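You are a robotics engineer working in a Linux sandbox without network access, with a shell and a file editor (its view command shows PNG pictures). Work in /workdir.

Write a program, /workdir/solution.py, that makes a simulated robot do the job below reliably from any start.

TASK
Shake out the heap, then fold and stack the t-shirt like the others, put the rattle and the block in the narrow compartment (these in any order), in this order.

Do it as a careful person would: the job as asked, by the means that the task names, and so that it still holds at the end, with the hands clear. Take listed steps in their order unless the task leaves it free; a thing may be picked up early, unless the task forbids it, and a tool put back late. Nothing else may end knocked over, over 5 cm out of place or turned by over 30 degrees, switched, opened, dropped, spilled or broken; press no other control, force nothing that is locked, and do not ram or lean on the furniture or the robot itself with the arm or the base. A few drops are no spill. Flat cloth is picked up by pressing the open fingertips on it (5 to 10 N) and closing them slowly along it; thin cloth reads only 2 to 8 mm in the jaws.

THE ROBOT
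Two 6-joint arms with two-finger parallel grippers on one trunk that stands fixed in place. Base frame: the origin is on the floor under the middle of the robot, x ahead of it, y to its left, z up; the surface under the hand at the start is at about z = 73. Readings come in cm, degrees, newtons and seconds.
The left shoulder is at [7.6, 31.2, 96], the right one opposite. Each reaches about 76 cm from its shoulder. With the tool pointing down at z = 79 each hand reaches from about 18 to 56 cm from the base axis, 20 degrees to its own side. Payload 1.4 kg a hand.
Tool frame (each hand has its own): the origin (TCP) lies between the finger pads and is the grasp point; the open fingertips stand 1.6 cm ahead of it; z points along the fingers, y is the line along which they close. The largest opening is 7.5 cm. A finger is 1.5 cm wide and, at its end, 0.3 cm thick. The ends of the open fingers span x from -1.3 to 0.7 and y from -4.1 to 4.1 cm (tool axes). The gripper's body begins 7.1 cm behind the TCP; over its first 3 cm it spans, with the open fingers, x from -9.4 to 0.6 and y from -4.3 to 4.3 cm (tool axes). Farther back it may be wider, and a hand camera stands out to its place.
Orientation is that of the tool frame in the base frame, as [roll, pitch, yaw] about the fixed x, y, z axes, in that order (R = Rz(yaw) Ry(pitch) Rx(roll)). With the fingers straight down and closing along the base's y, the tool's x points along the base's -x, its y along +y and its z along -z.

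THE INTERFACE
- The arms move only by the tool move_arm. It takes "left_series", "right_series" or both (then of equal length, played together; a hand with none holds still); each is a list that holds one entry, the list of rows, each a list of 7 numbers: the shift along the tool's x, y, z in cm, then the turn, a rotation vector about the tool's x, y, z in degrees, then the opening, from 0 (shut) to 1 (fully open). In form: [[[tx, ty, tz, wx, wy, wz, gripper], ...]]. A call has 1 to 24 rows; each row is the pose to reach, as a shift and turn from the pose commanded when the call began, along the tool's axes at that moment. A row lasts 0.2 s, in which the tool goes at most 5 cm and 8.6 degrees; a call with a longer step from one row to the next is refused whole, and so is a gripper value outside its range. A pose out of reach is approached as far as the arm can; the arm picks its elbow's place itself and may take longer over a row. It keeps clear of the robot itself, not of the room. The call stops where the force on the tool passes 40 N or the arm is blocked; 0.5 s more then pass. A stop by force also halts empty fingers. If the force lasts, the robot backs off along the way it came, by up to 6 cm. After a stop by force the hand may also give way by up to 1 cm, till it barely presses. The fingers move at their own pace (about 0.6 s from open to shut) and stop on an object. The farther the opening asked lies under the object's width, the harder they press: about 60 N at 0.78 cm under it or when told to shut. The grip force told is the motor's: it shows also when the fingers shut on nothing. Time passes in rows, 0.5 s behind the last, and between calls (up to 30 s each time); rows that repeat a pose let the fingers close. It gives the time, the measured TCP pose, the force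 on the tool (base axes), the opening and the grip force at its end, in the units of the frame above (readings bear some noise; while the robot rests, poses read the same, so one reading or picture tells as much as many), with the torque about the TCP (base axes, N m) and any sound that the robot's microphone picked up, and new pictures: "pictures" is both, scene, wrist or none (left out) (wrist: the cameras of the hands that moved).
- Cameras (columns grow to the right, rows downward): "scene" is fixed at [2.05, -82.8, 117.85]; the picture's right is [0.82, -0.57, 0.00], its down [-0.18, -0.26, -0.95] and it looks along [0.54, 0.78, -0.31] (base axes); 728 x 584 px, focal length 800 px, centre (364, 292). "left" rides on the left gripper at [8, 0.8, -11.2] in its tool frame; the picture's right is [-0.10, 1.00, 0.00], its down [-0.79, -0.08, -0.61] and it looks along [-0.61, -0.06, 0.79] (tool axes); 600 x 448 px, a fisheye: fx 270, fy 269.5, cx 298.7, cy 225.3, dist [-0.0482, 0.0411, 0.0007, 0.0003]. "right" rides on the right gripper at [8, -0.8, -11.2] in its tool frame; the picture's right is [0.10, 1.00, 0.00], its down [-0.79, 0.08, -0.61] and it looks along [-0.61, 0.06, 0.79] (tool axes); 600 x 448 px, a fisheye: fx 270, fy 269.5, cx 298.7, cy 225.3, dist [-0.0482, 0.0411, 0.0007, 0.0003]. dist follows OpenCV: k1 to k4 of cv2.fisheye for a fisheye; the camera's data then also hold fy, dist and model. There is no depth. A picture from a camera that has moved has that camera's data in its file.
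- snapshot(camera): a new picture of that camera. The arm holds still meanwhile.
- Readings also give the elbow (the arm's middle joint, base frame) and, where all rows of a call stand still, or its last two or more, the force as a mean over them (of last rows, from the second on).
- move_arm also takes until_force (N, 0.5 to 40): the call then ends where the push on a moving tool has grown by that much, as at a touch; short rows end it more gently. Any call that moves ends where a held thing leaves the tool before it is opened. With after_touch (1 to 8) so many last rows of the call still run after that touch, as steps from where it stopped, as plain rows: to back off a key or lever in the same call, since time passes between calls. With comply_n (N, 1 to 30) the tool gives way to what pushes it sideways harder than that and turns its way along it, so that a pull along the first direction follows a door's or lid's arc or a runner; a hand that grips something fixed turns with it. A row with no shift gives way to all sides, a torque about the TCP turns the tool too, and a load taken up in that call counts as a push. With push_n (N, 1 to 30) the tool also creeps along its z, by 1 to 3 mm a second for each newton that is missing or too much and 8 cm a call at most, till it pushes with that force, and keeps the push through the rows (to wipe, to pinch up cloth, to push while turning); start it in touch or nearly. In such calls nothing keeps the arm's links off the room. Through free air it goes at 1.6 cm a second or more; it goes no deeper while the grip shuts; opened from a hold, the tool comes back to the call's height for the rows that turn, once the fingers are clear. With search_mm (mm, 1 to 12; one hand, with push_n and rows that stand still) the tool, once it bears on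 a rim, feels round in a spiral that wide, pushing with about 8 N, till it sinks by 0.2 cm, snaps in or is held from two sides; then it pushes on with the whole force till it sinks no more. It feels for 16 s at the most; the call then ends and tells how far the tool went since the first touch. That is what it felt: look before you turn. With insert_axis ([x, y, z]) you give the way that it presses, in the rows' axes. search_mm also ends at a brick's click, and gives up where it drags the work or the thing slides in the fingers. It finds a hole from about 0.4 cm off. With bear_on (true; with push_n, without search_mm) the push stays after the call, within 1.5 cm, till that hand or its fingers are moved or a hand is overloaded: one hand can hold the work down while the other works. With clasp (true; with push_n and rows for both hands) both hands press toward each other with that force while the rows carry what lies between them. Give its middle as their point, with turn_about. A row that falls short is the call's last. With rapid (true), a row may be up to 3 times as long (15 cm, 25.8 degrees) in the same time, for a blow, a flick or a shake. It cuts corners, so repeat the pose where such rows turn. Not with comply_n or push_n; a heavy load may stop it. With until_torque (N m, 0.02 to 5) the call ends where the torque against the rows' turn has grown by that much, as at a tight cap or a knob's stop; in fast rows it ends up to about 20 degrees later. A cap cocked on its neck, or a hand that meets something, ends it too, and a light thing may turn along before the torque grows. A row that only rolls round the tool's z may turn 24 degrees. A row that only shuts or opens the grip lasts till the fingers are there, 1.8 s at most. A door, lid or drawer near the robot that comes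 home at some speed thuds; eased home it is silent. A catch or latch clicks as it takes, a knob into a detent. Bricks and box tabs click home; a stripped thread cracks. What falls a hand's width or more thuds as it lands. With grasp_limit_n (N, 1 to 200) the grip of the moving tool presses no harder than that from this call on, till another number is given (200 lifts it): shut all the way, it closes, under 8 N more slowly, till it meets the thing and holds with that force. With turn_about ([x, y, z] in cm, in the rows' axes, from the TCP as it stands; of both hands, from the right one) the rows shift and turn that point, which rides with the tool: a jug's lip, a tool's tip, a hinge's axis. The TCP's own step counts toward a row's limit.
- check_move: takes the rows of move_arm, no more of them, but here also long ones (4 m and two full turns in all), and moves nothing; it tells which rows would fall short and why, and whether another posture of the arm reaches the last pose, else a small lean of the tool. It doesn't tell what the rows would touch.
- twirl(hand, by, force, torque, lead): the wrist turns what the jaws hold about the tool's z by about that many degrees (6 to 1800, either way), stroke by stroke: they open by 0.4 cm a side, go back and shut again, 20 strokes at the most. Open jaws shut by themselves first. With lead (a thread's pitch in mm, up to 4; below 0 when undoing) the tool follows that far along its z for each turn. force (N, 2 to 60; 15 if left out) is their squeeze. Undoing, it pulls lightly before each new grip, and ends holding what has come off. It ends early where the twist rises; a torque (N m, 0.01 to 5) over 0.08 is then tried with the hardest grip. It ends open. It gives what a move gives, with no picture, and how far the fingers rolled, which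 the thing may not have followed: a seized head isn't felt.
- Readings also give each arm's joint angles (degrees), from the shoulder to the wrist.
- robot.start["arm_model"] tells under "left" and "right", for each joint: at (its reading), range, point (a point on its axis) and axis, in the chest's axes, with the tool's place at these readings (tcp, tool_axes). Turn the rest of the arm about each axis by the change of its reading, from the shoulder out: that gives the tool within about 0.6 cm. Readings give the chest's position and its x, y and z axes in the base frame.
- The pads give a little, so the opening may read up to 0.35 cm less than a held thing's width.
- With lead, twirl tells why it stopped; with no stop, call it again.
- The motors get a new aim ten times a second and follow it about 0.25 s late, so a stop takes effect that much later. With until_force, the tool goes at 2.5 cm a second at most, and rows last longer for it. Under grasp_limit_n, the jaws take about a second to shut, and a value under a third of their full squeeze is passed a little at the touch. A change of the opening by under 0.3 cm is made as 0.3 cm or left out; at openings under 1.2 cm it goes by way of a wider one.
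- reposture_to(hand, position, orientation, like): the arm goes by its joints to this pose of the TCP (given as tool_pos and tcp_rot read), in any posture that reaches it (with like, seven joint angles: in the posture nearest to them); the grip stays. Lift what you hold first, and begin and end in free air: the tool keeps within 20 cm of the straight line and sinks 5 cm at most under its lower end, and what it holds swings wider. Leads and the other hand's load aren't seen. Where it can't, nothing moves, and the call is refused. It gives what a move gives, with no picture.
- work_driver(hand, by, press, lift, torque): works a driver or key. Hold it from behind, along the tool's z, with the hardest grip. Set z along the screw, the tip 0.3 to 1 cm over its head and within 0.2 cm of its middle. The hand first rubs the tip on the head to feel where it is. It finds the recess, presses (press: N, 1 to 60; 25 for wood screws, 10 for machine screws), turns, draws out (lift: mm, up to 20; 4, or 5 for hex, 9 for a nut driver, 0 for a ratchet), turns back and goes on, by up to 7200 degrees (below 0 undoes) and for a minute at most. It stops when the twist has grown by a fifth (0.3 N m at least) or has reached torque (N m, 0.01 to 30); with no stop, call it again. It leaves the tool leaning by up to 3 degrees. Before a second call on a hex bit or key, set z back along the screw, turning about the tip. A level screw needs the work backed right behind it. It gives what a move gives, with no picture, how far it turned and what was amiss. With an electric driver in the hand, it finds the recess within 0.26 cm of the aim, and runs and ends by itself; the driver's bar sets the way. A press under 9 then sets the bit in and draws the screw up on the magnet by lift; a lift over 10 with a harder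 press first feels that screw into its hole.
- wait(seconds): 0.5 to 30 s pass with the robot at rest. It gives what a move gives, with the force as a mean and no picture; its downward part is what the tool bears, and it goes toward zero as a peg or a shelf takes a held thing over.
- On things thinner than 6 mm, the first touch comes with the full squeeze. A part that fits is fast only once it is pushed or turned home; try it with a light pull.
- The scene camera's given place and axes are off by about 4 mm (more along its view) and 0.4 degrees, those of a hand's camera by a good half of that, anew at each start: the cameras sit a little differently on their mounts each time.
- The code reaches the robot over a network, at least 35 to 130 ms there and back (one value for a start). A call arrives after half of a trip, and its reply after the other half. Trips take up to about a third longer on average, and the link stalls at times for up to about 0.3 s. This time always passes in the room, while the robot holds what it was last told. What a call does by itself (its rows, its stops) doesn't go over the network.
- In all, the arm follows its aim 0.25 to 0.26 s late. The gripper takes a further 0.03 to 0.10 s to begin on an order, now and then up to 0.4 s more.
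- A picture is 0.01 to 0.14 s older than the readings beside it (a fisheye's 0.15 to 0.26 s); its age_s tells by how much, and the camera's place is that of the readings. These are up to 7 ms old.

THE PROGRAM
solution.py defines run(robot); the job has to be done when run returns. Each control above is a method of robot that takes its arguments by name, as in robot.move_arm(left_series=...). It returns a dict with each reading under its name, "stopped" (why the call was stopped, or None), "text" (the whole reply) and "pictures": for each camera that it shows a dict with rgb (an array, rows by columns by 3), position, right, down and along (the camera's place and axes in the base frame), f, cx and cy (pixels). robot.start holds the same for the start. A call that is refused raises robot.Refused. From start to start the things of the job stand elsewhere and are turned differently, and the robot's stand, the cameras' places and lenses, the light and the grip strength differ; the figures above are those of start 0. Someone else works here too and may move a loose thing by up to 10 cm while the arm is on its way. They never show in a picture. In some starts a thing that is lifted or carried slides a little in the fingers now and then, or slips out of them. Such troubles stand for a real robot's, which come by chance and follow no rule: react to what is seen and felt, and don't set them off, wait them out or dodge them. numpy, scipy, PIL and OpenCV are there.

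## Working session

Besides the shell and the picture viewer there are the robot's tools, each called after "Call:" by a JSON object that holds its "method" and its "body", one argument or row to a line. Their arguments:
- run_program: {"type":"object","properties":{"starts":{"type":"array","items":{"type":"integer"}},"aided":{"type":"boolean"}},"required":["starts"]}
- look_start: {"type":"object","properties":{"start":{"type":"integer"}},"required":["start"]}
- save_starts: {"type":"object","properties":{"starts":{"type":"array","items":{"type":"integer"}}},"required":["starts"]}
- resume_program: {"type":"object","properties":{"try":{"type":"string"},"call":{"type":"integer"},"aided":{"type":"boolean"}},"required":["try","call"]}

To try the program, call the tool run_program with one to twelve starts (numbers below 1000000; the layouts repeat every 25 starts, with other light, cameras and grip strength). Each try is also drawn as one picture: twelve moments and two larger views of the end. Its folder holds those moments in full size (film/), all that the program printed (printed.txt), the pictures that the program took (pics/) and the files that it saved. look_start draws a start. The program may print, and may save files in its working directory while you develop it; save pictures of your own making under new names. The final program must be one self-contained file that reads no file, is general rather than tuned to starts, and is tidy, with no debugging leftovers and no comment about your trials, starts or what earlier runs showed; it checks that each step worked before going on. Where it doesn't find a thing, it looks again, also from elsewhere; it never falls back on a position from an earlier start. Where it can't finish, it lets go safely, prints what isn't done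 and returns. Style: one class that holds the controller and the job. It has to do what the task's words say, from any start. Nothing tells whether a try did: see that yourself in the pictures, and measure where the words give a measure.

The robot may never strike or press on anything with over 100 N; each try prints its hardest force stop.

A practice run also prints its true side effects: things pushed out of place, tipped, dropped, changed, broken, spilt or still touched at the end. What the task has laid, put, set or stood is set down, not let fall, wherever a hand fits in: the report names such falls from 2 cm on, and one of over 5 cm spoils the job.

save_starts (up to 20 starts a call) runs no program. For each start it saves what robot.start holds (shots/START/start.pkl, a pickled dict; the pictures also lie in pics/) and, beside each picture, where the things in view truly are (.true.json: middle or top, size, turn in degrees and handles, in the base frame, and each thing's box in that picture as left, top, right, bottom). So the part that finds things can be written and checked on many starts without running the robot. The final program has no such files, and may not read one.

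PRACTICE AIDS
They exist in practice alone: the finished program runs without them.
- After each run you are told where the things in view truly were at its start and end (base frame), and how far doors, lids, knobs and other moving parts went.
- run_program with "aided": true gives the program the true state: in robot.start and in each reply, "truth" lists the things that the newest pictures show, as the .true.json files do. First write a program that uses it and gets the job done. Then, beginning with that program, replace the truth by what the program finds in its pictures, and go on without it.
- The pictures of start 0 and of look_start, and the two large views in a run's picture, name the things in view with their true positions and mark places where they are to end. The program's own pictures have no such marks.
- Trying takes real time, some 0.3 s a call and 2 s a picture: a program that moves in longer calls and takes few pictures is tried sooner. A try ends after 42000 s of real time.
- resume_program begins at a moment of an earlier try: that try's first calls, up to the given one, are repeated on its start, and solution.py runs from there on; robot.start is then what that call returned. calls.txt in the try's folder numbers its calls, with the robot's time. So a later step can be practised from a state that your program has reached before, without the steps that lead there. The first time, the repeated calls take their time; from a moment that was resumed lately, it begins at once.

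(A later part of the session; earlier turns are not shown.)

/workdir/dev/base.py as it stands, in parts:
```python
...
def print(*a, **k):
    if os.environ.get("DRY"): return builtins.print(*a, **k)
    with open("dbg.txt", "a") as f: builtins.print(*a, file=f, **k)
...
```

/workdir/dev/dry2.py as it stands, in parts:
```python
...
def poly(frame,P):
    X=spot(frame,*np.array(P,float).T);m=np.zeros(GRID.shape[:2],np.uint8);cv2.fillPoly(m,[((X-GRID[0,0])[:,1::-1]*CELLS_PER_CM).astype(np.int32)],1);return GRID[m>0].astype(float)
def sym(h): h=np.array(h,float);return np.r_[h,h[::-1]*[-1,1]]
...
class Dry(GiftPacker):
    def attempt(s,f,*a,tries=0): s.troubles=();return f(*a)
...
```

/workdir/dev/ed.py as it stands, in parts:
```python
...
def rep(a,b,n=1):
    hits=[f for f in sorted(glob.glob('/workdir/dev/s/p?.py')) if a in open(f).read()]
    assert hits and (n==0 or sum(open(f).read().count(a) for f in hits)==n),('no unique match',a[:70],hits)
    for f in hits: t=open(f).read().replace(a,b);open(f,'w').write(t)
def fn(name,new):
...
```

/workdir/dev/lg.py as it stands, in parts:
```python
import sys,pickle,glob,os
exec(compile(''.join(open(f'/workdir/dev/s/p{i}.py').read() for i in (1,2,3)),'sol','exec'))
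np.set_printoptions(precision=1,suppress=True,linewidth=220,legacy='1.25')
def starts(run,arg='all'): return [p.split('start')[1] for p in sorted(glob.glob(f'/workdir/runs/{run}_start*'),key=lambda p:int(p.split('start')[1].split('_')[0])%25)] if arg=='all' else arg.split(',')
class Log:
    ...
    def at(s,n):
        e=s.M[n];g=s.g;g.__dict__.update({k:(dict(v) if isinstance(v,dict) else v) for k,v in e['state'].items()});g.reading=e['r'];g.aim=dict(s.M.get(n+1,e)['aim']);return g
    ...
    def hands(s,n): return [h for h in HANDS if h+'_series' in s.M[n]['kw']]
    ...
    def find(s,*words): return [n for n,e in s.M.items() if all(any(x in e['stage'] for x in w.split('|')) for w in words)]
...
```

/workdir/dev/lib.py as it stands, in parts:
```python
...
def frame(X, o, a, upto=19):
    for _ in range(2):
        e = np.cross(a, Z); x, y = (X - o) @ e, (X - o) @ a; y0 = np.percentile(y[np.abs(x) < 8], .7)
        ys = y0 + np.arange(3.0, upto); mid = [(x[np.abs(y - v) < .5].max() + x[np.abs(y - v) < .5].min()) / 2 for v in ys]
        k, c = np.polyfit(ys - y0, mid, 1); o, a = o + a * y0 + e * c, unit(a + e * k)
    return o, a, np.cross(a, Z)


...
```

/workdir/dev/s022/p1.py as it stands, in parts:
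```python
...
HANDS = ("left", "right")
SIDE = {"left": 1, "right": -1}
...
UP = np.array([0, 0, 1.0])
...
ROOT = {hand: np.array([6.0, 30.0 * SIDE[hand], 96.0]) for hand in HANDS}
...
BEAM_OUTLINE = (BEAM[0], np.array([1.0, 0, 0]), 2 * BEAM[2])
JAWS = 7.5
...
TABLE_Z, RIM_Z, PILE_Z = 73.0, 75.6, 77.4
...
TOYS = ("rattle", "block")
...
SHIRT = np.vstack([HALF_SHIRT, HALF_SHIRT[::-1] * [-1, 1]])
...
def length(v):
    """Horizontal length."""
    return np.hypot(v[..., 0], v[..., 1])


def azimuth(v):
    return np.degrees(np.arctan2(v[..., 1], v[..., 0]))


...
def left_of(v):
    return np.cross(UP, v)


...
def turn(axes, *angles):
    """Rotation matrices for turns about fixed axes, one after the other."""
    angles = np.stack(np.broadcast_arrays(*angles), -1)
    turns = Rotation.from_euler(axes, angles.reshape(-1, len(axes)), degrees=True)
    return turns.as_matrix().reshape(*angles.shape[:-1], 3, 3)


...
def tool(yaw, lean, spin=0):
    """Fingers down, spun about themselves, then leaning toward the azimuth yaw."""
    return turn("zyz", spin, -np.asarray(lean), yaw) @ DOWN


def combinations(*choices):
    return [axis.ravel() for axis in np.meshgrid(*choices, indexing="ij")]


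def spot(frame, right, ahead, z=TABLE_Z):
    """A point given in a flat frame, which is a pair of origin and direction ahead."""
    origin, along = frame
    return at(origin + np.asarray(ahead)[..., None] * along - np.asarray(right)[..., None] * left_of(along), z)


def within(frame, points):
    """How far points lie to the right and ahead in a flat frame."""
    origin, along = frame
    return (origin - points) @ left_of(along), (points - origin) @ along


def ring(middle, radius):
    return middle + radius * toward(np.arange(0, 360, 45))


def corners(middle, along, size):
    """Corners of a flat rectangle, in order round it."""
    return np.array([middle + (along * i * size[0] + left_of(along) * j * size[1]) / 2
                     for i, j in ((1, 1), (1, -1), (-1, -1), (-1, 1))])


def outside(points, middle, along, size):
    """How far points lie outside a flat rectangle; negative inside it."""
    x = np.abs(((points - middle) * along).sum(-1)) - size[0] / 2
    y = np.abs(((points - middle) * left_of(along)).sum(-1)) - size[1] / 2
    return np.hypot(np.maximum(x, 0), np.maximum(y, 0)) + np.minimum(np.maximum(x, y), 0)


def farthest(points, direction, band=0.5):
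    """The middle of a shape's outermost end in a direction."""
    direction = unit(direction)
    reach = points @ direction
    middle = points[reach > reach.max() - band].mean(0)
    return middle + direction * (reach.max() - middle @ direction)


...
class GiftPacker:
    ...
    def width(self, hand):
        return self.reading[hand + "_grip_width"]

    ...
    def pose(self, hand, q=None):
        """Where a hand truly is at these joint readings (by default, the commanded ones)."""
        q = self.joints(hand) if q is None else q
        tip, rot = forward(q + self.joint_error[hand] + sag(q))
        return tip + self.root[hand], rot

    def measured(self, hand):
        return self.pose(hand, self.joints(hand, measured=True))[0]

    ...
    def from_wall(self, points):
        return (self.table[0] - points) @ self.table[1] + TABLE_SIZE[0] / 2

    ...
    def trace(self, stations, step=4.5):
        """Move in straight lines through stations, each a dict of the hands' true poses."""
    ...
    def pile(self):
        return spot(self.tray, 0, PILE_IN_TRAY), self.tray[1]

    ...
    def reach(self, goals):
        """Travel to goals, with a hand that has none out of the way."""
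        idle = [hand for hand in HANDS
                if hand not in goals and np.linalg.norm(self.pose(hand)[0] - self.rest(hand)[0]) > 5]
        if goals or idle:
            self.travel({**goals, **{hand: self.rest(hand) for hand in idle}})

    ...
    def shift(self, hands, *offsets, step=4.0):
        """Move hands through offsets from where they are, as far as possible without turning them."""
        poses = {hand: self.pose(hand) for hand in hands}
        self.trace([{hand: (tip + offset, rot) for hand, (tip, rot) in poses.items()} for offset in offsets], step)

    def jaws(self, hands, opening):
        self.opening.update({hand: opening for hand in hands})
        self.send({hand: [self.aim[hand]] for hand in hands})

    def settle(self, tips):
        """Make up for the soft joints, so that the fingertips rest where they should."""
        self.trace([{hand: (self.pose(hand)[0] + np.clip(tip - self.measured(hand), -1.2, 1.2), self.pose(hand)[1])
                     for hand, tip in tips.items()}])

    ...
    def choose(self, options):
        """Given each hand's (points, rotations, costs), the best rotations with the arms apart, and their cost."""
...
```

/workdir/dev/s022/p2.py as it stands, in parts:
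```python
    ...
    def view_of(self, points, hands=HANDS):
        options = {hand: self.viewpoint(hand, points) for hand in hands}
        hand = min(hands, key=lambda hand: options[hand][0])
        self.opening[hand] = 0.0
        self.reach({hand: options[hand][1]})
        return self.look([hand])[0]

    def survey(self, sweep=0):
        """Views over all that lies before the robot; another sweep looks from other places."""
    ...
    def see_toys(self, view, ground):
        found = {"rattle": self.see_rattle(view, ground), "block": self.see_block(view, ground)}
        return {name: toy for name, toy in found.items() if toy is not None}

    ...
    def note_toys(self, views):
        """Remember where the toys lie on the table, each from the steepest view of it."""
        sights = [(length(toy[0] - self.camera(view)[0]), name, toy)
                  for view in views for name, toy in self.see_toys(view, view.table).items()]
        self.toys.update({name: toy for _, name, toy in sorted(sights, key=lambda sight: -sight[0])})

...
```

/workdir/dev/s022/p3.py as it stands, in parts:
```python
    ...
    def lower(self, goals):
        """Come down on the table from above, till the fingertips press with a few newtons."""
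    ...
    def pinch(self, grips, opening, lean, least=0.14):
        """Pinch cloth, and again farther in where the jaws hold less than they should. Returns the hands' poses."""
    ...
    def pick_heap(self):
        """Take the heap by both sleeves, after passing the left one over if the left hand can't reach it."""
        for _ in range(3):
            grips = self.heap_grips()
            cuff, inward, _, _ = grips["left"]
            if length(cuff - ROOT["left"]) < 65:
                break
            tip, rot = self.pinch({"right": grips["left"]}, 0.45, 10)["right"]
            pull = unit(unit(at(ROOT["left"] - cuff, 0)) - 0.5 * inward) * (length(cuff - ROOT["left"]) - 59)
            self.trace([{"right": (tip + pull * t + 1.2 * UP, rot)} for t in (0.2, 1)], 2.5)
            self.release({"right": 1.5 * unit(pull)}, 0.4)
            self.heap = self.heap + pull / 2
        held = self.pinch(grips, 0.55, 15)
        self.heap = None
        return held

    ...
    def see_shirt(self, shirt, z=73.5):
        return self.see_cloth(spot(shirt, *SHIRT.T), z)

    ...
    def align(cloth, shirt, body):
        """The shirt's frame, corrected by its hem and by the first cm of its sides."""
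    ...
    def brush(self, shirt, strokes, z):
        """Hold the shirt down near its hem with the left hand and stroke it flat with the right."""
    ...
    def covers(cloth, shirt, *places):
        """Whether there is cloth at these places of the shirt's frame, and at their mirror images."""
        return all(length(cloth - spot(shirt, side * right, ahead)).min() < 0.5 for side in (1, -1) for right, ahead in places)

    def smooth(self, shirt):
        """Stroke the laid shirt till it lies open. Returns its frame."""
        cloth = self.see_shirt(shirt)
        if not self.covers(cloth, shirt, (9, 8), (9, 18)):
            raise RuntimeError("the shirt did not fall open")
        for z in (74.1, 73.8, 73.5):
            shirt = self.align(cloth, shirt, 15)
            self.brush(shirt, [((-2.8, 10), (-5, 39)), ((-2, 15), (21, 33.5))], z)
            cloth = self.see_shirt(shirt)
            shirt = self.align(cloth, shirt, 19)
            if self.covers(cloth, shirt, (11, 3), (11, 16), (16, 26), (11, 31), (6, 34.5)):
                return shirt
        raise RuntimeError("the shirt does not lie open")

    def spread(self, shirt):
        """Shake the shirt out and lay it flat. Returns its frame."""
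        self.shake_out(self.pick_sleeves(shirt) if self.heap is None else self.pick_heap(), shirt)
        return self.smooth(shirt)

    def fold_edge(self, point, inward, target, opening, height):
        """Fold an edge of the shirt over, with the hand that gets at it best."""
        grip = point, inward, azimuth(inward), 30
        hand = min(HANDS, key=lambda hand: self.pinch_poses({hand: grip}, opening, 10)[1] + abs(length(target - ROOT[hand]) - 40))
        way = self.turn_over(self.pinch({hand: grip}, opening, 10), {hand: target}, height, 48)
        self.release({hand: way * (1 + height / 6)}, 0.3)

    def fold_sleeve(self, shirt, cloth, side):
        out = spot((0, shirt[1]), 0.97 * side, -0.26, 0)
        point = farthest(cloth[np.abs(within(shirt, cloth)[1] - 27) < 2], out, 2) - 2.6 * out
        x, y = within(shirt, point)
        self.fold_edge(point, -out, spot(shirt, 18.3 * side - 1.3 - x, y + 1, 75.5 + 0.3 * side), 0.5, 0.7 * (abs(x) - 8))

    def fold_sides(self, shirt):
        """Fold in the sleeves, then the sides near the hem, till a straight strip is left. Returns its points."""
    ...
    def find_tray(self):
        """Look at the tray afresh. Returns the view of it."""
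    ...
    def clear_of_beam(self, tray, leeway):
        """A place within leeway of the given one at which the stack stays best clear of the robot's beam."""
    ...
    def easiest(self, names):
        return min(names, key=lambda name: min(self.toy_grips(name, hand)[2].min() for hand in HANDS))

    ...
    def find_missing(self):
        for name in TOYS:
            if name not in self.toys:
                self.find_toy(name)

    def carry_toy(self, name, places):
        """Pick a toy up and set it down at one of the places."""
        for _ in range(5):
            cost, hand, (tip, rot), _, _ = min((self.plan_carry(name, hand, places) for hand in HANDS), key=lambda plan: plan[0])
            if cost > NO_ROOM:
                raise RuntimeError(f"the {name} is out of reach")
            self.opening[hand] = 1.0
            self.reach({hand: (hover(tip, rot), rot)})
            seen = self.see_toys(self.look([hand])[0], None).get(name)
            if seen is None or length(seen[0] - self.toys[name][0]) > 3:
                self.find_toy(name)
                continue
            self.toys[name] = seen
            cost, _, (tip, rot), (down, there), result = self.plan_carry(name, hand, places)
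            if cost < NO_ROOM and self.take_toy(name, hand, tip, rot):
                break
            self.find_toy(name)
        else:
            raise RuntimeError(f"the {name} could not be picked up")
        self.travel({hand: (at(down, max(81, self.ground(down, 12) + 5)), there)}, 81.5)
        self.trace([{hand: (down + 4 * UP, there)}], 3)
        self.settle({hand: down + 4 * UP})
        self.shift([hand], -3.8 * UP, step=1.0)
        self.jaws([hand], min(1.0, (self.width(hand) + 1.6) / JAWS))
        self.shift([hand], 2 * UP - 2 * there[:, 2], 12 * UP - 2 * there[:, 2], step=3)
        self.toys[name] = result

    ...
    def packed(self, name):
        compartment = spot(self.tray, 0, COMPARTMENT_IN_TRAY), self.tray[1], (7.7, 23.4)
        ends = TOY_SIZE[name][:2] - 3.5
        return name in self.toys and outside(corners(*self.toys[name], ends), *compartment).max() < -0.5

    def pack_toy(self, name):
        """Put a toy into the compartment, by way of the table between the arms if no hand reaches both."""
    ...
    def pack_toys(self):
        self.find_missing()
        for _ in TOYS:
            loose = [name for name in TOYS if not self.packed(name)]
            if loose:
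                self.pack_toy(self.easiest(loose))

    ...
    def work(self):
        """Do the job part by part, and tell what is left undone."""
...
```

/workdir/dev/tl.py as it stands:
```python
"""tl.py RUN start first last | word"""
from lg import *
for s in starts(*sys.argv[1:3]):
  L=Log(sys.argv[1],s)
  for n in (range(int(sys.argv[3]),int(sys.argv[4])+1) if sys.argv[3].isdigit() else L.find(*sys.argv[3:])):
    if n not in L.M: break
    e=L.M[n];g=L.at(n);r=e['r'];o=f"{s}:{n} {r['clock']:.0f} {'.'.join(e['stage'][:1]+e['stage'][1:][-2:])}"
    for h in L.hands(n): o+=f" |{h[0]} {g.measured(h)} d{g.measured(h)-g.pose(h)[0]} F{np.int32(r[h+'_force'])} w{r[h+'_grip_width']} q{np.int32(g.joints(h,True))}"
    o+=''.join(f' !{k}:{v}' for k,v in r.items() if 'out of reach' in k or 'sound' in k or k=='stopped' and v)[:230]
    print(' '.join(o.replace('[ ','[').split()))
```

```bash
cd /workdir/dev; cat > /tmp/q.py <<'E'
import sys;sys.path.insert(0,'/workdir/dev')
from lg import *
for run in ('022','021'):
  for s in starts(run):
    L=Log(run,s);o=[]
    for k in L.find('lower'):
        if 'left' in L.hands(k) and 'stack' not in L.M[k]['stage']:
            g=L.at(k);m=g.measured('left');R=g.pose('left')[1];o.append('%s r%.0f l%.0f z%.2f F%.0f'%([x for x in L.M[k]['stage'] if x not in('lower','pinch')][-1][:9],length(m-ROOT['left']),np.degrees(np.arccos(-R[2,2])),m[2]-73,g.reading['left_force'][2]))
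    print(s,' | '.join(o[:4]))
E
python /tmp/q.py | cut -c1-170
```

```text
51 pick_heap r44 l2 z-0.30 F6 | pick_heap r43 l2 z-0.51 F17 | pick_heap r44 l2 z-0.49 F14 | brush r59 l46 z0.01 F10
28 pick_heap r36 l18 z0.49 F16 | brush r54 l42 z0.62 F9 | fold_edge r29 l10 z0.21 F17 | pinch_end r27 l34 z0.67 F19
29 pick_heap r57 l26 z0.55 F9 | brush r65 l46 z0.52 F5 | pinch_end r64 l38 z0.82 F4
56 pick_heap r64 l38 z0.35 F6 | brush r63 l46 z0.23 F4 | pinch_end r61 l34 z0.77 F5 | pinch_end r60 l34 z0.82 F4
33 pick_heap r57 l30 z0.78 F8 | brush r67 l46 z0.54 F4 | pinch_end r59 l42 z0.96 F6
59 pick_heap r55 l14 z0.14 F9 | brush r57 l46 z0.57 F5 | fold_edge r51 l10 z0.03 F8 | pinch_end r52 l34 z1.12 F8
38 pick_heap r63 l38 z0.84 F7 | brush r63 l46 z0.49 F4 | pinch_end r57 l34 z1.04 F8
43 pick_heap r40 l14 z0.30 F14 | brush r59 l46 z0.79 F7 | fold_edge r35 l10 z0.31 F13 | fold_edge r57 l26 z0.83 F8
44 pick_heap r57 l26 z0.89 F9 | brush r63 l46 z0.53 F5 | pinch_end r60 l34 z1.33 F8
70 
48 pick_heap r34 l14 z0.13 F14 | brush r56 l42 z0.47 F7 | fold_edge r48 l10 z0.40 F10 | fold_edge r35 l10 z0.10 F13
74 pick_heap r26 l14 z0.37 F22 | brush r51 l42 z0.47 F9 | fold_edge r27 l10 z0.32 F18 | fold_edge r49 l10 z0.12 F10
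26 press r45 l14 z-0.11 F10 | brush r61 l46 z0.19 F4 | brush r61 l46 z0.08 F7
2 press r44 l14 z0.35 F12 | brush r53 l46 z0.72 F8 | press r27 l10 z0.37 F23 | press r50 l10 z0.25 F11
30 press r47 l14 z0.27 F8 | brush r60 l46 z0.52 F5 | press r36 l10 z0.12 F16 | press r59 l30 z0.25 F6
31 press r57 l22 z0.19 F8 | brush r64 l46 z0.31 F4 | press r57 l34 z2.02 F-0
34 press r55 l14 z0.19 F8 | brush r64 l46 z0.49 F6 | press r40 l10 z0.16 F11 | press r36 l34 z0.63 F14
13 press r63 l42 z0.80 F5 | brush r65 l42 z0.95 F6
39 press r34 l14 z0.78 F18 | brush r52 l46 z0.69 F9 | press r43 l2 z0.78 F12 | press r33 l10 z0.50 F17
40 press r61 l42 z0.80 F6 | brush r59 l46 z0.54 F4 | press r62 l37 z1.78 F8 | pinch_end r61 l34 z1.11 F7
45 press r57 l26 z0.67 F8 | brush r64 l46 z0.54 F4 | press r58 l34 z1.18 F6
21 press r42 l14 z0.36 F13 | brush r52 l42 z0.63 F6 | press r28 l10 z0.32 F19 | press r52 l10 z0.19 F8
23 press r35 l14 z0.30 F13
49 press r27 l14 z0.21 F19 | brush r48 l46 z0.49 F9
```

```bash
cd /workdir/dev; cat ed.py; cat > /tmp/e.py <<'E'
import sys;sys.path.insert(0,'/workdir/dev')
from ed import *
fn('brush','''    def brush(self, shirt, strokes, height):
        """Hold the shirt down near its hem with the left hand, and sweep its flaps open with the right, just above it."""
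        yaw, lean = combinations(range(-120, 121, 10), range(18, 47, 4))
        cost = 0.3 * np.abs(yaw) + np.abs(lean - 42)
        points = {hand: spot(shirt, *place, TABLE_Z + 0.5) for hand, place in zip(HANDS, ((3, 5.5), strokes[0][0]))}
        rots, _ = self.choose({hand: ([point, point + 6 * UP], tool(azimuth(shirt[1]) + 100 * SIDE[hand] + yaw, lean), cost)
                               for hand, point in points.items()})

        def through(*places):
            return [{"right": (spot(shirt, *place, z), rots["right"])} for place, z in places]

        self.opening = dict.fromkeys(HANDS, 0.0)
        self.reach({hand: (points[hand] + 6 * UP, rots[hand]) for hand in HANDS})
        self.lower({hand: (points[hand], rots[hand]) for hand in HANDS})
        level = self.measured("right")[2] + height
        self.shift(["right"], 4 * UP)
        for start, end in strokes:
            self.trace(through((start, level + 5), (start, level + 0.8)), 3.5)
            droop = level + 1.1 - self.measured("right")[2]
            with suppress(RuntimeError):
                self.trace(through((start, level + droop), (end, level + droop), (end, level + 6)), 2.5)
        self.trace(through((strokes[-1][1], level + 7), ((-8, 27), level + 7)))
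        self.shift(["left"], 9 * UP)
''')
fn('smooth','''    def smooth(self, shirt):
        """Stroke the laid shirt toward its collar and its left sleeve till it lies open. Returns its frame."""
        cloth = self.see_shirt(shirt)
        if not self.covers(cloth, shirt, (9, 8), (9, 18)):
            raise RuntimeError("the shirt did not fall open")
        shirt, lies_open = self.align(cloth, shirt, 15), False
        to_collar, to_sleeve = ((-2.8, 10), (-5, 39)), ((-2, 15), (21, 33.5))
        for height in (0.7, 0.55, 0.4):
            self.brush(shirt, [((2, 22), (25, 29))] if lies_open else [to_collar, to_sleeve], height)
            cloth = self.see_shirt(shirt)
            shirt = self.align(cloth, shirt, 19)
            lies_open = self.covers(cloth, shirt, (11, 3), (11, 16), (11, 31), (6, 34.5))
            if lies_open and within(shirt, cloth)[0].max() > 20:
                break
        if not lies_open:
            raise RuntimeError("the shirt does not lie open")
        return shirt
''')
rep('''        held = self.pinch(grips, 0.55, 15)
''','''        held = self.pinch(grips, 0.55, 15, 0.17)
''')
fn('fold_sleeve','''    def fold_hem(self, shirt, cloth, side, level):
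        out = -side * left_of(shirt[1])
        point = farthest(cloth[np.abs(within(shirt, cloth)[1] - level) < 0.7], out) - 3.2 * out
        self.fold_edge(point, -out, spot(shirt, self.hem_target * side, level, 74.6), 0.7, 4)

    def fold_sleeve(self, shirt, cloth, side):
        out = spot((0, shirt[1]), 0.97 * side, -0.26, 0)
        point = farthest(cloth[np.abs(within(shirt, cloth)[1] - 27) < 2], out, 2) - 2.6 * out
        x, y = within(shirt, point)
        self.fold_edge(point, -out, spot(shirt, 17.8 * side - x, y + 1, 75.5 + 0.3 * side), 0.5, 0.7 * (abs(x) - 8))

    def fold_side(self, shirt, side):
        """Fold one side in, first at the hem and then at the sleeve, as far as these still lie out."""
        for _ in range(4):
            cloth = self.see_shirt(shirt, 73.6)
            x, y = within(shirt, cloth)
            if np.ptp(y) < 31:
                raise RuntimeError("the shirt is crumpled")
            hem, waist, sleeve = (np.max(side * x[np.abs(y - level) < 1.5], initial=0) for level in (5, 15, 27))
            if sleeve < 14:
                return
            if hem > 12.5 and waist > 12:
                shirt = spot(shirt, side * (waist - 14.3), 0, 0), shirt[1]
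                self.fold_hem((spot(shirt, side * (hem - waist), 0, 0), shirt[1]), cloth, side, 5)
            else:
                self.fold_sleeve(shirt, cloth, side)
        raise RuntimeError("a sleeve could not be folded in")
''')
E
sed -n '/def fold_sides/,/stick out/p' s/p3.py | head -3
```

```text
import glob
def rep(a,b,n=1):
    hits=[f for f in sorted(glob.glob('/workdir/dev/s/p?.py')) if a in open(f).read()]
    assert hits and (n==0 or sum(open(f).read().count(a) for f in hits)==n),('no unique match',a[:70],hits)
    for f in hits: t=open(f).read().replace(a,b);open(f,'w').write(t)
def fn(name,new):
    import re
    for f in sorted(glob.glob('/workdir/dev/s/p?.py')):
        L=open(f).read().split('\n')
        for i,l in enumerate(L):
            m=re.match(r'( *)def %s\('%name,l)
            if m:
                j=i+1
                while j<len(L) and (not L[j].strip() or L[j].startswith(m[1]+' ')): j+=1
                while not L[j-1].strip(): j-=1
                if '@staticmethod' in L[i-1]: i-=1
                open(f,'w').write('\n'.join(L[:i]+(new.strip('\n').split('\n') if new else [])+L[j+(not new):]));return
    raise Exception('no fn '+name)
    def fold_sides(self, shirt):
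        """Fold in the sleeves, then the sides near the hem, till a straight strip is left. Returns its points."""
        folded = []
```

```bash
cd /workdir/dev; diff -rq s s022; python - <<'E'
t=open('/tmp/e.py').read();t=t[:t.index("fn('fold_sleeve'")]
t+='''
fn('fold_sleeve',"""    def fold_hem(self, shirt, cloth, side, level, target):
        out = -side * left_of(shirt[1])
        point = farthest(cloth[np.abs(within(shirt, cloth)[1] - level) < 0.7], out) - 3.2 * out
        self.fold_edge(point, -out, spot(shirt, target, level, 74.6), 0.7, 4)

    def fold_side(self, shirt, cloth, side):
        \\"\\"\\"Fold one side in along a line that is measured from its edge: first the hem, then the sleeve.\\"\\"\\"
        x, y = within(shirt, cloth)
        hem, waist = (np.max(side * x[np.abs(y - level) < 1], initial=0) for level in (5, 15))
        line = waist - 5.4 if waist > 12 else 8.9
        if hem > 11:
            self.fold_hem(shirt, cloth, side, 5, side * (hem - self.flap))
            cloth = self.see_shirt(shirt)
        out = spot((0, shirt[1]), 0.97 * side, -0.26, 0)
        point = farthest(cloth[np.abs(within(shirt, cloth)[1] - 27) < 2], out, 2) - 2.6 * out
        x, y = within(shirt, point)
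        self.fold_edge(point, -out, spot(shirt, 2 * line * side - x, y + 1, 75.5 + 0.3 * side), 0.5, 0.7 * (abs(x) - 8))
""")
fn('fold_sides',"""    def fold_sides(self, shirt):
        \\"\\"\\"Fold in both sides, and whatever sticks out again, till a straight strip is left. Returns its points.\\"\\"\\"
        folded = []
        for _ in range(8):
            cloth = self.see_shirt(shirt, 73.8)
            x, y = within(shirt, cloth)
            if np.ptp(y) < 31 or abs(y.min()) > 6:
                raise RuntimeError("the shirt is crumpled")
            chest = x[np.abs(y - 26) < 3]
            sleeves = [side for side in (-1, 1) if np.max(side * chest) > 14]
            if sleeves:
                self.fold_side(shirt, cloth, sleeves[0])
                continue
            middle = chest.mean()
            widths = {side: np.percentile(side * (x[y < 13] - middle), 99.7) for side in (1, -1)}
            if sum(widths.values()) < max(17.5, np.ptp(chest)) + 1 + 0.6 * len(folded):
                return cloth
            side = max(widths, key=lambda side: widths[side] - 0.8 * folded.count(side))
            folded.append(side)
            level = max(y.min() + 4.5, y[(y < 13) & (side * (x - middle) > min(8.3, widths[side] - 1))].mean())
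            self.fold_hem(shirt, cloth, side, level, middle + 4.3 * side)
        raise RuntimeError("the shirt's sides stick out")
""")
rep("        self.stacked = False\\n","        self.stacked = False\\n        self.flap = 9.8\\n")
rep("""                self.trace([{"right": (tip, turn("z", swivel * t) @ rot)} for tip, t in zip(tips[1:], np.arange(1, 6) / 5)], 2)
""","""                self.trace([{"right": (tip, turn("z", swivel * t) @ rot)} for tip, t in zip(tips[1:], np.arange(1, 6) / 5)], 2)
                self.settle({"right": at(tips[-1], self.measured("right")[2])})
""")
rep("np.maximum(0.5 - self.from_wall(corners(*moved","np.maximum(1.2 - self.from_wall(corners(*moved")
fn('find_toy',"""    def search_toys(self, names):
        \\"\\"\\"Look over the table, stretch by stretch and from other places, till these toys are found.\\"\\"\\"
        for right in (-13, 13, -40, 40):
            if not set(names) <= self.toys.keys():
                self.toys.update(self.see_toys(self.view_of(ring(spot(self.table, right, 0), 22)), None))
        for sweep in (0, 1):
            if not set(names) <= self.toys.keys():
                self.note_toys(self.survey(sweep))

    def find_toy(self, name):
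        \\"\\"\\"Look for a toy where it was last known to be, and then everywhere.\\"\\"\\"
        last = self.toys.pop(name, None)
        if last is not None:
            self.toys.update(self.see_toys(self.view_of(ring(last[0], 17)), None))
        self.search_toys([name])
        if name not in self.toys:
            raise RuntimeError(f"the {name} was not found")
""")
fn('find_missing','')
rep("""        self.find_missing()
        names =""","""        self.search_toys(TOYS)
        names =""")
fn('pack_toys',"""    def pack_toys(self):
        self.search_toys(TOYS)
        for _ in TOYS:
            loose = [name for name in self.toys if not self.packed(name)]
            if loose:
                self.pack_toy(self.easiest(loose))
        for name in TOYS:
            if not self.packed(name):
                raise RuntimeError(f"the {name} is not in the compartment")
""")
rep("""        self.toys.update(self.see_toys(self.find_tray(), None))
        if not self.packed(name):
            raise RuntimeError(f"the {name} is not in the compartment")
""","""        self.toys.update(self.see_toys(self.find_tray(), None))
""")
rep("""        self.trace([{hand: (down + 4 * UP, there)}], 3)
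        self.settle({hand: down + 4 * UP})
        self.shift([hand], -3.8 * UP, step=1.0)
        self.jaws([hand], min(1.0, (self.width(hand) + 1.6) / JAWS))
        self.shift([hand], 2 * UP - 2 * there[:, 2], 12 * UP - 2 * there[:, 2], step=3)
        self.toys[name] = result
""","""        self.toys[name] = result
        self.set_down(hand, down, there)

    def set_down(self, hand, tip, rot):
        \\"\\"\\"Lower a held toy in small steps till it bears the hand, and let it go.\\"\\"\\"
        self.trace([{hand: (tip + 4.5 * UP, rot)}], 3)
        self.settle({hand: tip + 4.5 * UP})
        for drop in (2.7, 0.6, 0.6, 0.5, 0.4):
            self.shift([hand], -drop * UP, step=1.0)
            if self.measured(hand)[2] - self.pose(hand)[0][2] > 0.75:
                break
        if self.measured(hand)[2] > tip[2] + 2.4:
            raise RuntimeError("something is in the toy's way")
        self.jaws([hand], min(1.0, (self.width(hand) + 1.6) / JAWS))
        self.shift([hand], 2 * UP - 2 * rot[:, 2], 12 * UP - 2 * rot[:, 2], step=3)
""")
'''
open('/tmp/e.py','w').write(t)
E
python /tmp/e.py; cat > /tmp/q.py <<'E'
import sys;sys.path.insert(0,'/workdir/dev')
from lg import *
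for run in ('022',):
  for s in starts(run):
    L=Log(run,s);o=[]
    for k in L.find('carry_toy','settle'):
        if 'take_toy' in L.M[k]['stage'] or k+1 not in L.M: continue
        h=L.hands(k)[0];d=[]
        for n in (k-1,k,k+1): g=L.at(n);d.append(g.measured(h)[2]-g.pose(h)[0][2])
        o.append('%s r%.0f %.1f %.1f %.1f F%.0f'%('B' if g.width(h)>3 else 'R',length(g.measured(h)-ROOT[h]),*d,g.reading[h+'_force'][2]))
    print(s,' | '.join(o))
E
python /tmp/q.py | cut -c1-200
```

```text
51 B r43 0.2 0.2 0.2 F-1 | R r57 0.2 0.1 0.3 F-1 | B r49 0.0 -0.1 0.3 F1 | B r64 0.7 0.2 1.4 F1 | R r53 -0.0 -0.0 0.0 F1 | R r62 0.3 0.0 0.3 F-1
28 B r46 0.3 0.2 0.3 F0 | R r50 0.2 0.1 0.2 F0 | B r46 0.2 0.2 0.2 F-0 | B r48 0.1 0.0 0.2 F-0 | R r48 0.3 0.2 0.3 F1
29 R r52 0.2 0.2 0.8 F2 | R r46 0.3 0.3 0.3 F0 | B r64 0.4 0.7 2.4 F2 | B r46 0.2 0.2 0.3 F1
56 B r35 0.1 0.1 0.7 F5 | R r61 0.3 0.2 0.3 F0 | B r45 0.3 0.2 0.3 F-1 | R r58 0.3 0.2 0.6 F0 | R r45 0.3 0.3 0.2 F-0
33 B r41 0.1 0.1 0.4 F2 | R r42 0.0 0.0 0.7 F2 | B r45 0.3 0.1 0.3 F-0 | R r44 0.2 0.1 0.4 F-1
59 B r45 0.2 0.3 0.4 F1 | R r49 0.1 0.1 0.7 F3 | R r43 0.4 0.2 0.2 F0
38 B r35 0.2 0.2 0.7 F6 | R r51 0.1 -0.1 0.6 F2 | B r45 0.3 0.2 0.2 F1 | R r46 0.2 -0.0 0.2 F1
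43 R r47 0.4 0.4 0.6 F1 | R r53 0.1 -0.6 0.1 F1 | B r49 0.3 0.2 0.2 F0 | B r54 0.3 -0.0 0.1 F0
44 B r38 0.0 -0.0 0.3 F2 | R r68 -0.1 -0.2 0.1 F-1 | B r45 0.2 0.1 0.1 F-0 | R r58 0.2 0.2 0.5 F1 | R r46 0.2 0.3 0.2 F-0
70 B r30 0.3 0.2 1.5 F21
48 R r48 0.3 0.1 0.3 F-1 | R r45 0.2 0.1 0.2 F-0 | R r53 0.2 0.2 0.3 F-0 | B r46 0.2 0.3 0.3 F-0 | B r57 -0.4 0.2 0.3 F-1
74 B r44 0.4 -0.4 0.2 F-0 | B r49 0.2 0.2 0.3 F-0 | R r44 -0.0 -0.1 0.1 F1 | R r45 0.3 0.2 0.2 F-1
```

```bash
cd /workdir/dev; python tl.py 022 29 pack_toy carry_toy | grep -v look | awk '{print}' | sed -n 14,34p | cut -c1-250; grep -i -E "fall|fell|drop" ../runs/022_start29/printed.txt | head
```

```text
29:168 343 pack_toys.carry_toy.travel |r [49.6 -45.8 85.5] d[0.1 0.5 0.1] F[-4 1 -1] w1.18 q[-18 46 63 68 -15 -78]
29:169 344 pack_toys.pack_toy.carry_toy |r [49.7 -45.9 78.2] d[0.2 0.3 0.3] F[0 0 0] w1.18 q[-18 51 71 55 -15 -78]
29:170 345 pack_toys.carry_toy.settle |r [49.6 -46.2 78. ] d[0.3 0.3 0.3] F[0 0 0] w1.18 q[-18 51 72 54 -15 -78]
29:171 347 pack_toys.carry_toy.shift |r [49.5 -46.3 74.2] d[0.2 0.2 0.3] F[0 0 0] w1.18 q[-18 54 74 48 -15 -78]
29:172 348 pack_toys.carry_toy.jaws |r [49.5 -46.3 74.2] d[0.2 0.3 0.3] F[0 0 0] w2.79 q[-18 54 75 48 -16 -78]
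29:173 349 pack_toys.carry_toy.shift |r [49.4 -45.8 87.5] d[0. 0.2 -0.4] F[1 0 0] w2.79 q[-18 45 59 73 -16 -78]
29:177 361 pack_toys.reach.travel |l [67.5 5.8 82.1] d[0.1 -0.1 0.6] F[-3 1 0] w7.5 q[-22 58 63 5 3 0] |r [25.9 -39.3 103.1] d[-0.1 -0. 0.1] F[0 0 -1] w0.0 q[-22 -19 106 74 -2 0]
29:180 365 pack_toys.carry_toy.take_toy |l [70. 4.4 78. ] d[0.4 0.1 0.7] F[-4 2 0] w6.8 q[-27 70 54 -1 22 12]
29:181 366 pack_toys.take_toy.settle |l [69.9 4.1 77.7] d[0.7 -0.1 1.1] F[0 -1 0] w6.8 q[-27 70 55 -3 23 12]
29:182 367 pack_toys.take_toy.shift |l [72.8 4. 74.8] d[1.1 -0.1 1.9] F[-6 1 2] w6.8 q[-19 82 35 5 -1 31]
29:183 369 pack_toys.take_toy.jaws |l [73.5 3.8 76. ] d[1.8 -0.4 3.1] F[0 0 2] w3.72 q[-19 82 35 3 -1 31]
29:184 370 pack_toys.take_toy.shift |l [71.9 4.2 80.6] d[0.2 0.1 -0.3] F[0 0 0] w3.72 q[-19 74 38 13 -1 31]
29:185 372 pack_toys.carry_toy.travel |l [51. -14.6 80.7] d[0.2 0.1 -0.3] F[2 -1 -1] w3.72 q[-46 52 83 -14 6 1]
29:186 373 pack_toys.pack_toy.carry_toy |l [51.1 -14.7 78.1] d[0.3 -0. 0.4] F[0 0 0] w3.72 q[-46 56 84 -19 6 0]
29:187 374 pack_toys.carry_toy.settle |l [51. -14.8 77.9] d[0.5 -0.2 0.7] F[0 0 0] w3.72 q[-47 56 84 -20 6 0]
29:188 376 pack_toys.carry_toy.shift |l [51.7 -15.5 75.8] d[1.2 -0.8 2.4] F[-2 3 2] w3.71 q[-47 61 75 -12 6 1]
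29:189 376 pack_toys.carry_toy.jaws |l [51.6 -15.3 75.6] d[1. -0.7 2.2] F[0 0 0] w5.31 q[-47 61 75 -12 6 1]
29:190 378 pack_toys.carry_toy.shift |l [49.5 -13.4 86.1] d[0.3 0.2 -0.4] F[-1 2 0] w5.31 q[-47 44 79 3 6 1]
29:191 382 pack_toys.reach.travel |l [26.1 39.3 103.1] d[0.2 -0. 0.1] F[1 -1 0] w5.31 q[24 -21 107 71 0 -2] |r [49.5 -14.7 83.7] d[-0.1 -0.1 0.1] F[-2 -1 0] w7.5 q[20 49 61 62 2 30]
29:193 384 pack_toys.carry_toy.take_toy |r [50.3 -14. 79. ] d[0.1 -0.1 0.4] F[0 0 0] w6.8 q[21 54 63 55 2 30]
29:194 385 pack_toys.take_toy.settle |r [50.3 -14. 78.6] d[0.2 -0.1 0.4] F[0 0 0] w6.8 q[21 54 64 54 2 30]
```

```bash
cd /workdir/dev; python - <<'E'
from ed import *
rep('''        if self.measured(hand)[2] > tip[2] + 2.4:
            raise RuntimeError("something is in the toy's way")
''','')
E
cat dry2.py; cat dall.sh; cat build.sh
```

```text
"""dry2.py layouts [v]: the job on a kinematic stand-in with perfect sight"""
import sys,pickle,time,inspect,traceback
exec(compile(''.join(open(f'/workdir/dev/s/p{i}.py').read() for i in (1,2,3)),'sol','exec'))
np.set_printoptions(precision=1,suppress=True,linewidth=200,legacy='1.25')
LAY=pickle.load(open('/workdir/dev/layouts.pkl','rb'));V=len(sys.argv)>2
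def stage():
    f=sys._getframe();n=[]
    while f: 
        if f.f_code.co_filename=='sol': n.append(f.f_code.co_name)
        f=f.f_back
    return [x for x in n[::-1] if x not in ('run','send','drive','trace','<lambda>','<genexpr>','attempt','work','stack_shirt','spread','fill_compartment')]
class Fake:
    class Refused(Exception): pass
    def __init__(s,st):
        s.start=st;s.cur=dict(st);s.t=0;s.notes={};s.times={};s.rows=[]
        s.p={h:(np.array(st[h+'_tool_pos']),turn('xyz',*st[h+'_tcp_rot'])) for h in HANDS}
    def note(s,k,v): k='.'.join(stage()[:1]+stage()[1:][-1:])+':'+k;s.notes[k]=min(s.notes.get(k,1e9),round(float(v),1))
    def move_arm(s,**kw):
        k=3 if kw.get('rapid') else 1;P0=dict(s.p);H=[h for h in HANDS if h+'_series' in kw];n=len(kw[H[0]+'_series'][0]);assert 0<n<=24
        for i in range(n):
            for h in H:
                r=np.array(kw[h+'_series'][0][i]);p0,R0=P0[h];p,R=p0+R0@r[:3],R0@about(r[3:6]);assert 0<=r[6]<=1
                assert np.linalg.norm(p-s.p[h][0])<=5*k and np.linalg.norm(rotation_vector(R@s.p[h][1].T))<=8.6*k,('step',np.linalg.norm(p-s.p[h][0]),np.linalg.norm(rotation_vector(R@s.p[h][1].T)))
                s.p[h]=(p,R);s.cur[h+'_tool_pos']=list(p);s.cur[h+'_tcp_rot']=list(Rotation.from_matrix(R).as_euler('xyz',degrees=True));s.cur[h+'_grip_width']=max(0 if 'shake_off' in stage() else .8,7.5*r[6])
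            B={h:s.g.room(h,s.p[h][0]-s.p[h][1]@TCP,s.p[h][1][None]) for h in HANDS}
            s.rows.append((stage(),dict(s.p),{h:B[h][0][0] for h in HANDS}))
            for h in H:
                q=B[h][0][0];over=np.maximum(q-JOINT_HIGH,JOINT_LOW-q).max()
                if -50<B[h][2][0]<-.8 and 'lower' not in stage() and 'jaws' not in stage(): s.note(h[0]+'gap',B[h][2][0])
                if over>3: s.note(h[0]+'lim',-over)
                if s.g.table is not None and s.g.from_wall(s.p[h][0])<1.5: s.note('wall',s.g.from_wall(s.p[h][0]))
            a=arms_gap(B['left'][1][0],B['right'][1][0])
            if a<2: s.note('arms',a)
        s.t+=.2*n+.6;s.times[stage()[0]]=s.times.get(stage()[0],0)+.2*n+.6;s.cur['stopped']=None;return dict(s.cur)
def poly(frame,P):
    X=spot(frame,*np.array(P,float).T);m=np.zeros(GRID.shape[:2],np.uint8);cv2.fillPoly(m,[((X-GRID[0,0])[:,1::-1]*CELLS_PER_CM).astype(np.int32)],1);return GRID[m>0].astype(float)
def sym(h): h=np.array(h,float);return np.r_[h,h[::-1]*[-1,1]]
HEAP=(np.array([(80,762),(100,742),(92,700),(100,655),(185,650),(235,610),(295,568),(308,598),(350,612),(388,648),(383,678),(342,688),(340,862),(290,865),(260,838),(195,822),(162,843)])-[240,720])/14*[1,-1]
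class Dry(GiftPacker):
    def attempt(s,f,*a,tries=0): s.troubles=();return f(*a)
    def look(s,hands): s.send({h:[s.aim[h]] for h in hands});return [None]*len(hands)
    def calibrate(s,v): return dict(heap=s.heap0[0])
    def see_table(s,*a): f=toward(s.L['yaw']);return f*(s.L['off']+26)+left_of(f)*(s.heap0[0]@left_of(f)-4),f
    def see_tray(s,v): return s.tray or (at(np.array(s.L['tray']['centre']),0),toward(s.L['tray']['yaw']+90))
    def see_pile(s,v): return spot(s.tray,0,PILE_IN_TRAY),s.tray[1]
    def note_toys(s,v): s.toys={**{n:(np.array(s.L[n]['centre']),toward(s.L[n]['yaw'])) for n in TOYS},**s.toys}
    def see_toys(s,*a): return dict(s.toys)
    def plan_shirt(s): s.plan=super().plan_shirt();return s.plan
    def choose(s,o):
        r,c=super().choose(o)
        if stage()==['stack']: s.robot.notes['lay']='/'.join('%d:%d'%(np.degrees(np.arccos(np.clip(r[h]@o[h][1][np.argmin(o[h][2])].T@left_of(s.tray[1])@left_of(s.tray[1]),-1,1))),np.degrees(np.arccos(-r[h][2,2]))) for h in HANDS)
        if c>200 and 'slide_tray' not in stage() and stage()[-2:-1]!=['fold_edge']: s.robot.note('cost',-c)
        return r,c
    def pinch(s,grips,*a,**k):
        out=super().pinch(grips,*a,**k);st=stage()
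        off=[abs(wrap(azimuth(out[h][1][:,1])-grips[h][2],180)) for h in grips];tilt=max(abs(np.degrees(np.arcsin(s.pose(h)[1][2,1]))) for h in grips)
        gap=arms_gap(s.balls('left'),s.balls('right'))
        if tilt>2: s.robot.note('TILT',-tilt)
        if 'pinch_end' in st: s.robot.notes[st[0][:6]]='%d/%d,g%.1f'%(*off,gap)
        return out
    def carry_toy(s,n,*a,**k): p=s.toys[n];super().carry_toy(n,*a,**k);s.moves.append((n,p,s.toys[n]))
    def slide_tray(s,g): s.trays.append(s.tray);s.paths+=s.tray_path(s.tray,g);super().slide_tray(g)
    def see_cloth(s,v,z):
        s.view_of(v)
        st=stage();s.n[st[0]]=n=s.n.get(st[0],0)+1
        if 'pick_heap' in st: return poly((s.heap0[0]+(n-1)*9*unit(ROOT['left']-s.heap0[0]),s.heap0[1]),HEAP)
        if 'check_stack' in st: return poly(s.pile(),sym([(9,-10),(9,10)]))
        if 'fold_sides' in st and n>1: return poly(s.plan,np.clip(sym([(10.5,0),(8.7,20),(8.7,36.5),(4.8,38.5)]),[-8.3 if n>3 else -20,-9],[8.3 if n>2 else 20,50]))
        if 'see_bundle' in st: return poly(s.plan,sym([(8.7,-.5),(8.7,18.7)]))
        return poly(s.plan,SHIRT)
if __name__=='__main__':
  ims=[]
  for k in eval(sys.argv[1]):
    L=LAY[k];r=Fake(L['start']);g=r.g=Dry(r);g.L=L;g.n={};g.moves=[];g.trays=[];g.paths=[];c=np.array(L['green']['centre']);g.heap0=c,toward(azimuth(np.array(L['green']['neck'])-c)+23);t=time.time();err=''
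    try: g.work()
    except Exception as e: err='EXC '+repr(e)+' '+str([f'{f.name}:{f.lineno}' for f in traceback.extract_tb(e.__traceback__)][2:])
    print(k,'a %.0f'%(azimuth(g.plan[1])%360) if hasattr(g,'plan') else '','T %.0f+%.0f'%(r.t,time.time()-t),'toys',len(g.moves),' '.join(f'{a}={b}' for a,b in r.notes.items()),err,flush=True)
    if V: print({a:round(b) for a,b in r.times.items()})
    im=np.full((360,380,3),255,np.uint8);px=lambda X:np.int32(np.c_[(70-X[:,1])*2.3,(115-X[:,0])*2.3])
    def draw(X,c,w=1): cv2.polylines(im,[px(np.array(X))],True,c,w)
    draw(corners(*g.table,TABLE_SIZE),(0,0,0));draw(corners(*BEAM_OUTLINE),(90,90,90));draw(spot(g.heap0,*HEAP.T),(0,200,0))
    for h in HANDS: draw(ROOT[h]+67.5*toward(np.arange(0,360,5)),(200,200,200))
    if hasattr(g,'plan'): draw(spot(g.plan,*SHIRT.T),(0,120,0),2)
    for T in g.paths: draw(corners(*T,TRAY_SIZE),(200,230,255))
    for i,T in enumerate(g.trays+[g.tray]*(g.tray is not None)): draw(corners(*T,TRAY_SIZE),(0,120,220),1+(i==0))
    for n,a,b in g.moves:
        col=(255,0,0) if n=='rattle' else (0,0,255);draw(corners(*a,TOY_SIZE[n]),col);draw(corners(*b,TOY_SIZE[n]),col);draw([a[0],b[0]],col)
    cv2.putText(im,str(k),(5,55),0,.8,(0,0,0),2);ims.append(im[30:330])
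  ims+=[ims[0]*0]*(-len(ims)%5);cv2.imwrite('/tmp/v.png',np.vstack([np.hstack(ims[i:i+5]) for i in range(0,len(ims),5)]))
  if len(sys.argv)>3:
    for st,P,Q in r.rows:
        if sys.argv[3] in '.'.join(st): print('.'.join(st[1:]),*[f"{(P[h][0]-P[h][1]@TCP).round()} {Q[h].round()}" for h in HANDS],round(float(arms_gap(*[g.room(h,P[h][0]-P[h][1]@TCP,P[h][1][None])[1][0] for h in HANDS])),1))
export OMP_NUM_THREADS=1 OPENBLAS_NUM_THREADS=1; cd /workdir/dev
sed "s#/tmp/v.png#/tmp/v1.png#" dry2.py > /tmp/dry2a.py
python /tmp/dry2a.py "[4,6,8,9,10,13,15,19,20,16]" > /tmp/a.txt & python dry2.py "[0,1,2,3,5,7,11,12,14,17,18,21,22,23,24]" > /tmp/b.txt; wait; cat /tmp/a.txt /tmp/b.txt
python -c "
import cv2,numpy as np;cv2.imwrite('/tmp/v.png',np.vstack([cv2.imread('/tmp/v1.png'),cv2.imread('/tmp/v.png')]))"
cd /workdir/dev; cat s/p1.py s/p2.py s/p3.py $@ > ../solution.py; python -m py_compile ../solution.py && wc -l ../solution.py
```

```bash
cd /workdir/dev; python - <<'E'
t=open('dry2.py').read()
t=t.replace("""        if 'fold_sides' in st and n>1: return poly(s.plan,np.clip(sym([(10.5,0),(8.7,20),(8.7,36.5),(4.8,38.5)]),[-8.3 if n>3 else -20,-9],[8.3 if n>2 else 20,50]))""",
"""        if 'fold_sides' in st and n>4: return poly(s.plan,np.clip(sym([(10.5,0),(8.2,20),(8.2,36.5),(4.8,38.5)]),[-8.2 if n>6 else -20,-9],[8.2 if n>5 else 20,50]))
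        if 'fold_sides' in st and n>2: return poly(s.plan,np.clip(SHIRT,[-8.2,-9],[30,50])-[1,0])
        if 'smooth' in st and n==2: return poly(s.plan,np.clip(SHIRT,[-30,-9],[18,50]))""")
open('dry2.py','w').write(t)
t=open('wrap.py').read()
t=t.replace("    try:\n        g.work()","    _variant(g, robot)\n    try:\n        g.work()")
open('wrap.py','w').write(t)
open('var.py','w').write('''
def _variant(g, robot):
    g.flap = (9.8, 11.3)[int(round(abs(robot.start["left_tool_pos"][0]) * 100)) % 2]; print("flap", g.flap)
    g.return_tray = lambda: g.attempt(g.bring_tray, g.clear_of_beam(g.home, 3 if outside(g.pile()[0] - g.tray[0] + g.home[0], *BEAM_OUTLINE) > 99 else 11), 1.2, tries=2)
''')
E
bash dall.sh 2>&1 | cut -c1-230
```

```text
4 a 225 T 377+22 toys 4 fold=0/5,g5.4 stack=5/15,g4.8 lay=6:47/0:17 
6 a 220 T 410+25 toys 5 fold=0/0,g5.9 stack=5/10,g5.3 lay=6:47/0:17 
8 a 220 T 408+23 toys 4 fold=0/5,g5.5 stack=0/15,g5.3 lay=5:48/0:22 
9 a 220 T 380+24 toys 5 fold=5/10,g5.2 stack=0/5,g5.3 lay=0:38/0:21 
10 a 225 T 409+25 toys 4 fold=0/5,g5.4 stack=10/10,g4.0 lay=6:47/0:6 
13 a 225 T 380+22 toys 4 fold=0/0,g6.0 stack=10/10,g5.0 lay=4:46/0:14 
15 a 225 T 386+23 toys 4 fold=0/5,g5.3 stack=5/15,g5.1 lay=5:47/0:17 
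19 a 225 T 417+24 toys 4 fold=0/5,g5.3 stack=5/15,g4.8 lay=6:47/0:17 
20 a 215 T 403+24 toys 4 fold=0/5,g5.7 stack=0/5,g5.5 lay=5:47/0:18 
16 a 180 T 369+25 toys 4 fold=0/0,g6.8 stack=0/0,g7.8 lay=6:40/15:34 
0 a 170 T 413+25 toys 6 fold=0/0,g6.7 stack=0/0,g7.9 lay=6:40/12:24 
1 a 170 T 408+26 toys 6 fold=0/0,g6.7 stack=0/0,g7.1 lay=3:38/0:30 
2 a 180 T 412+24 toys 6 fold=9/15,g9.3 stack=0/0,g7.8 lay=6:40/14:34 
3 a 180 T 407+26 toys 5 fold=14/15,g8.2 stack=0/0,g7.5 lay=0:34/11:25 
5 a 180 T 404+25 toys 6 fold=0/0,g6.8 stack=0/0,g7.8 lay=4:39/0:34 
7 a 180 T 412+25 toys 6 fold=0/0,g6.9 stack=0/0,g7.8 lay=0:34/0:34 
11 a 175 T 379+23 toys 6 fold=0/0,g7.0 stack=0/0,g7.9 lay=0:34/12:23 
12 a 175 T 389+24 toys 5 fold=0/0,g6.8 stack=0/0,g7.8 lay=0:34/12:24 
14 a 180 T 403+29 toys 6 fold=14/15,g8.3 stack=0/0,g7.5 lay=0:34/0:34 
17 a 170 T 384+28 toys 5 fold=0/0,g6.7 stack=0/0,g7.9 lay=4:38/0:34 
18 a 180 T 397+26 toys 4 fold=0/0,g6.6 stack=0/0,g7.5 lay=0:34/0:34 
21 a 180 T 404+27 toys 6 smooth.brush:arms=1.8 fold=10/15,g9.3 stack=0/0,g7.8 lay=0:34/0:34 
22 a 180 T 394+27 toys 5 fold=0/0,g6.8 stack=0/0,g7.8 lay=6:40/12:23 
23 a 170 T 387+29 toys 5 fold=0/0,g6.9 stack=0/0,g7.9 lay=4:38/0:34 
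24 a 180 T 386+27 toys 4 fold=10/15,g9.3 stack=0/0,g7.8 lay=0:34/0:34 
```

```bash
cd /workdir/dev; python dry2.py "[21]" v brush | awk '$NF<4.2' | cut -c1-200 | head -12
```

```text
{'take_stock': 19, 'make_room': 36, 'pick_heap': 11, 'shake_out': 12, 'smooth': 52, 'fold': 103, 'bring_tray': 26, 'stack': 24, 'check_stack': 5, 'find_tray': 2, 'pack_toys': 94, 'return_tray': 20}
brush.reach.travel [55. 11. 83.] [-14.  38.  93.  12. -30. -39.] [52.  3. 83.] [30. 43. 85. 11. 25. 26.] 4.1
brush.reach.travel [56. 12. 80.] [-12.  42.  95.   6. -33. -38.] [51.  6. 80.] [33. 49. 83.  7. 26. 28.] 4.1
brush.lower [56. 12. 78.] [-12.  45.  96.   3. -33. -38.] [51.  6. 78.] [33. 52. 83.  3. 26. 28.] 4.0
brush.lower [56. 12. 76.] [-12.  48.  96.  -1. -33. -38.] [51.  6. 76.] [33. 54. 84.  0. 26. 28.] 4.0
brush.lower [56. 12. 75.] [-12.  49.  96.  -2. -33. -38.] [51.  6. 75.] [33. 56. 84. -1. 26. 28.] 4.0
brush.lower [56. 12. 74.] [-12.  50.  96.  -3. -33. -38.] [51.  6. 74.] [33. 56. 84. -2. 26. 28.] 4.0
brush.lower [56. 12. 74.] [-12.  51.  96.  -3. -33. -38.] [51.  6. 74.] [33. 57. 84. -2. 26. 28.] 4.0
brush [54. 12. 71.] [-12.  52. 100.  -9. -33. -38.] [51.  6. 73.] [33. 58. 83. -4. 26. 28.] 3.8
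brush [54. 12. 71.] [-12.  52. 100.  -9. -33. -38.] [51.  6. 73.] [32. 59. 82. -3. 27. 21.] 3.6
brush [54. 12. 71.] [-12.  52. 100.  -9. -33. -38.] [51.  6. 72.] [32. 60. 81. -2. 27. 14.] 3.5
brush [54. 12. 71.] [-12.  52. 100.  -9. -33. -38.] [51.  6. 72.] [31. 61. 79. -1. 27.  7.] 3.8
```

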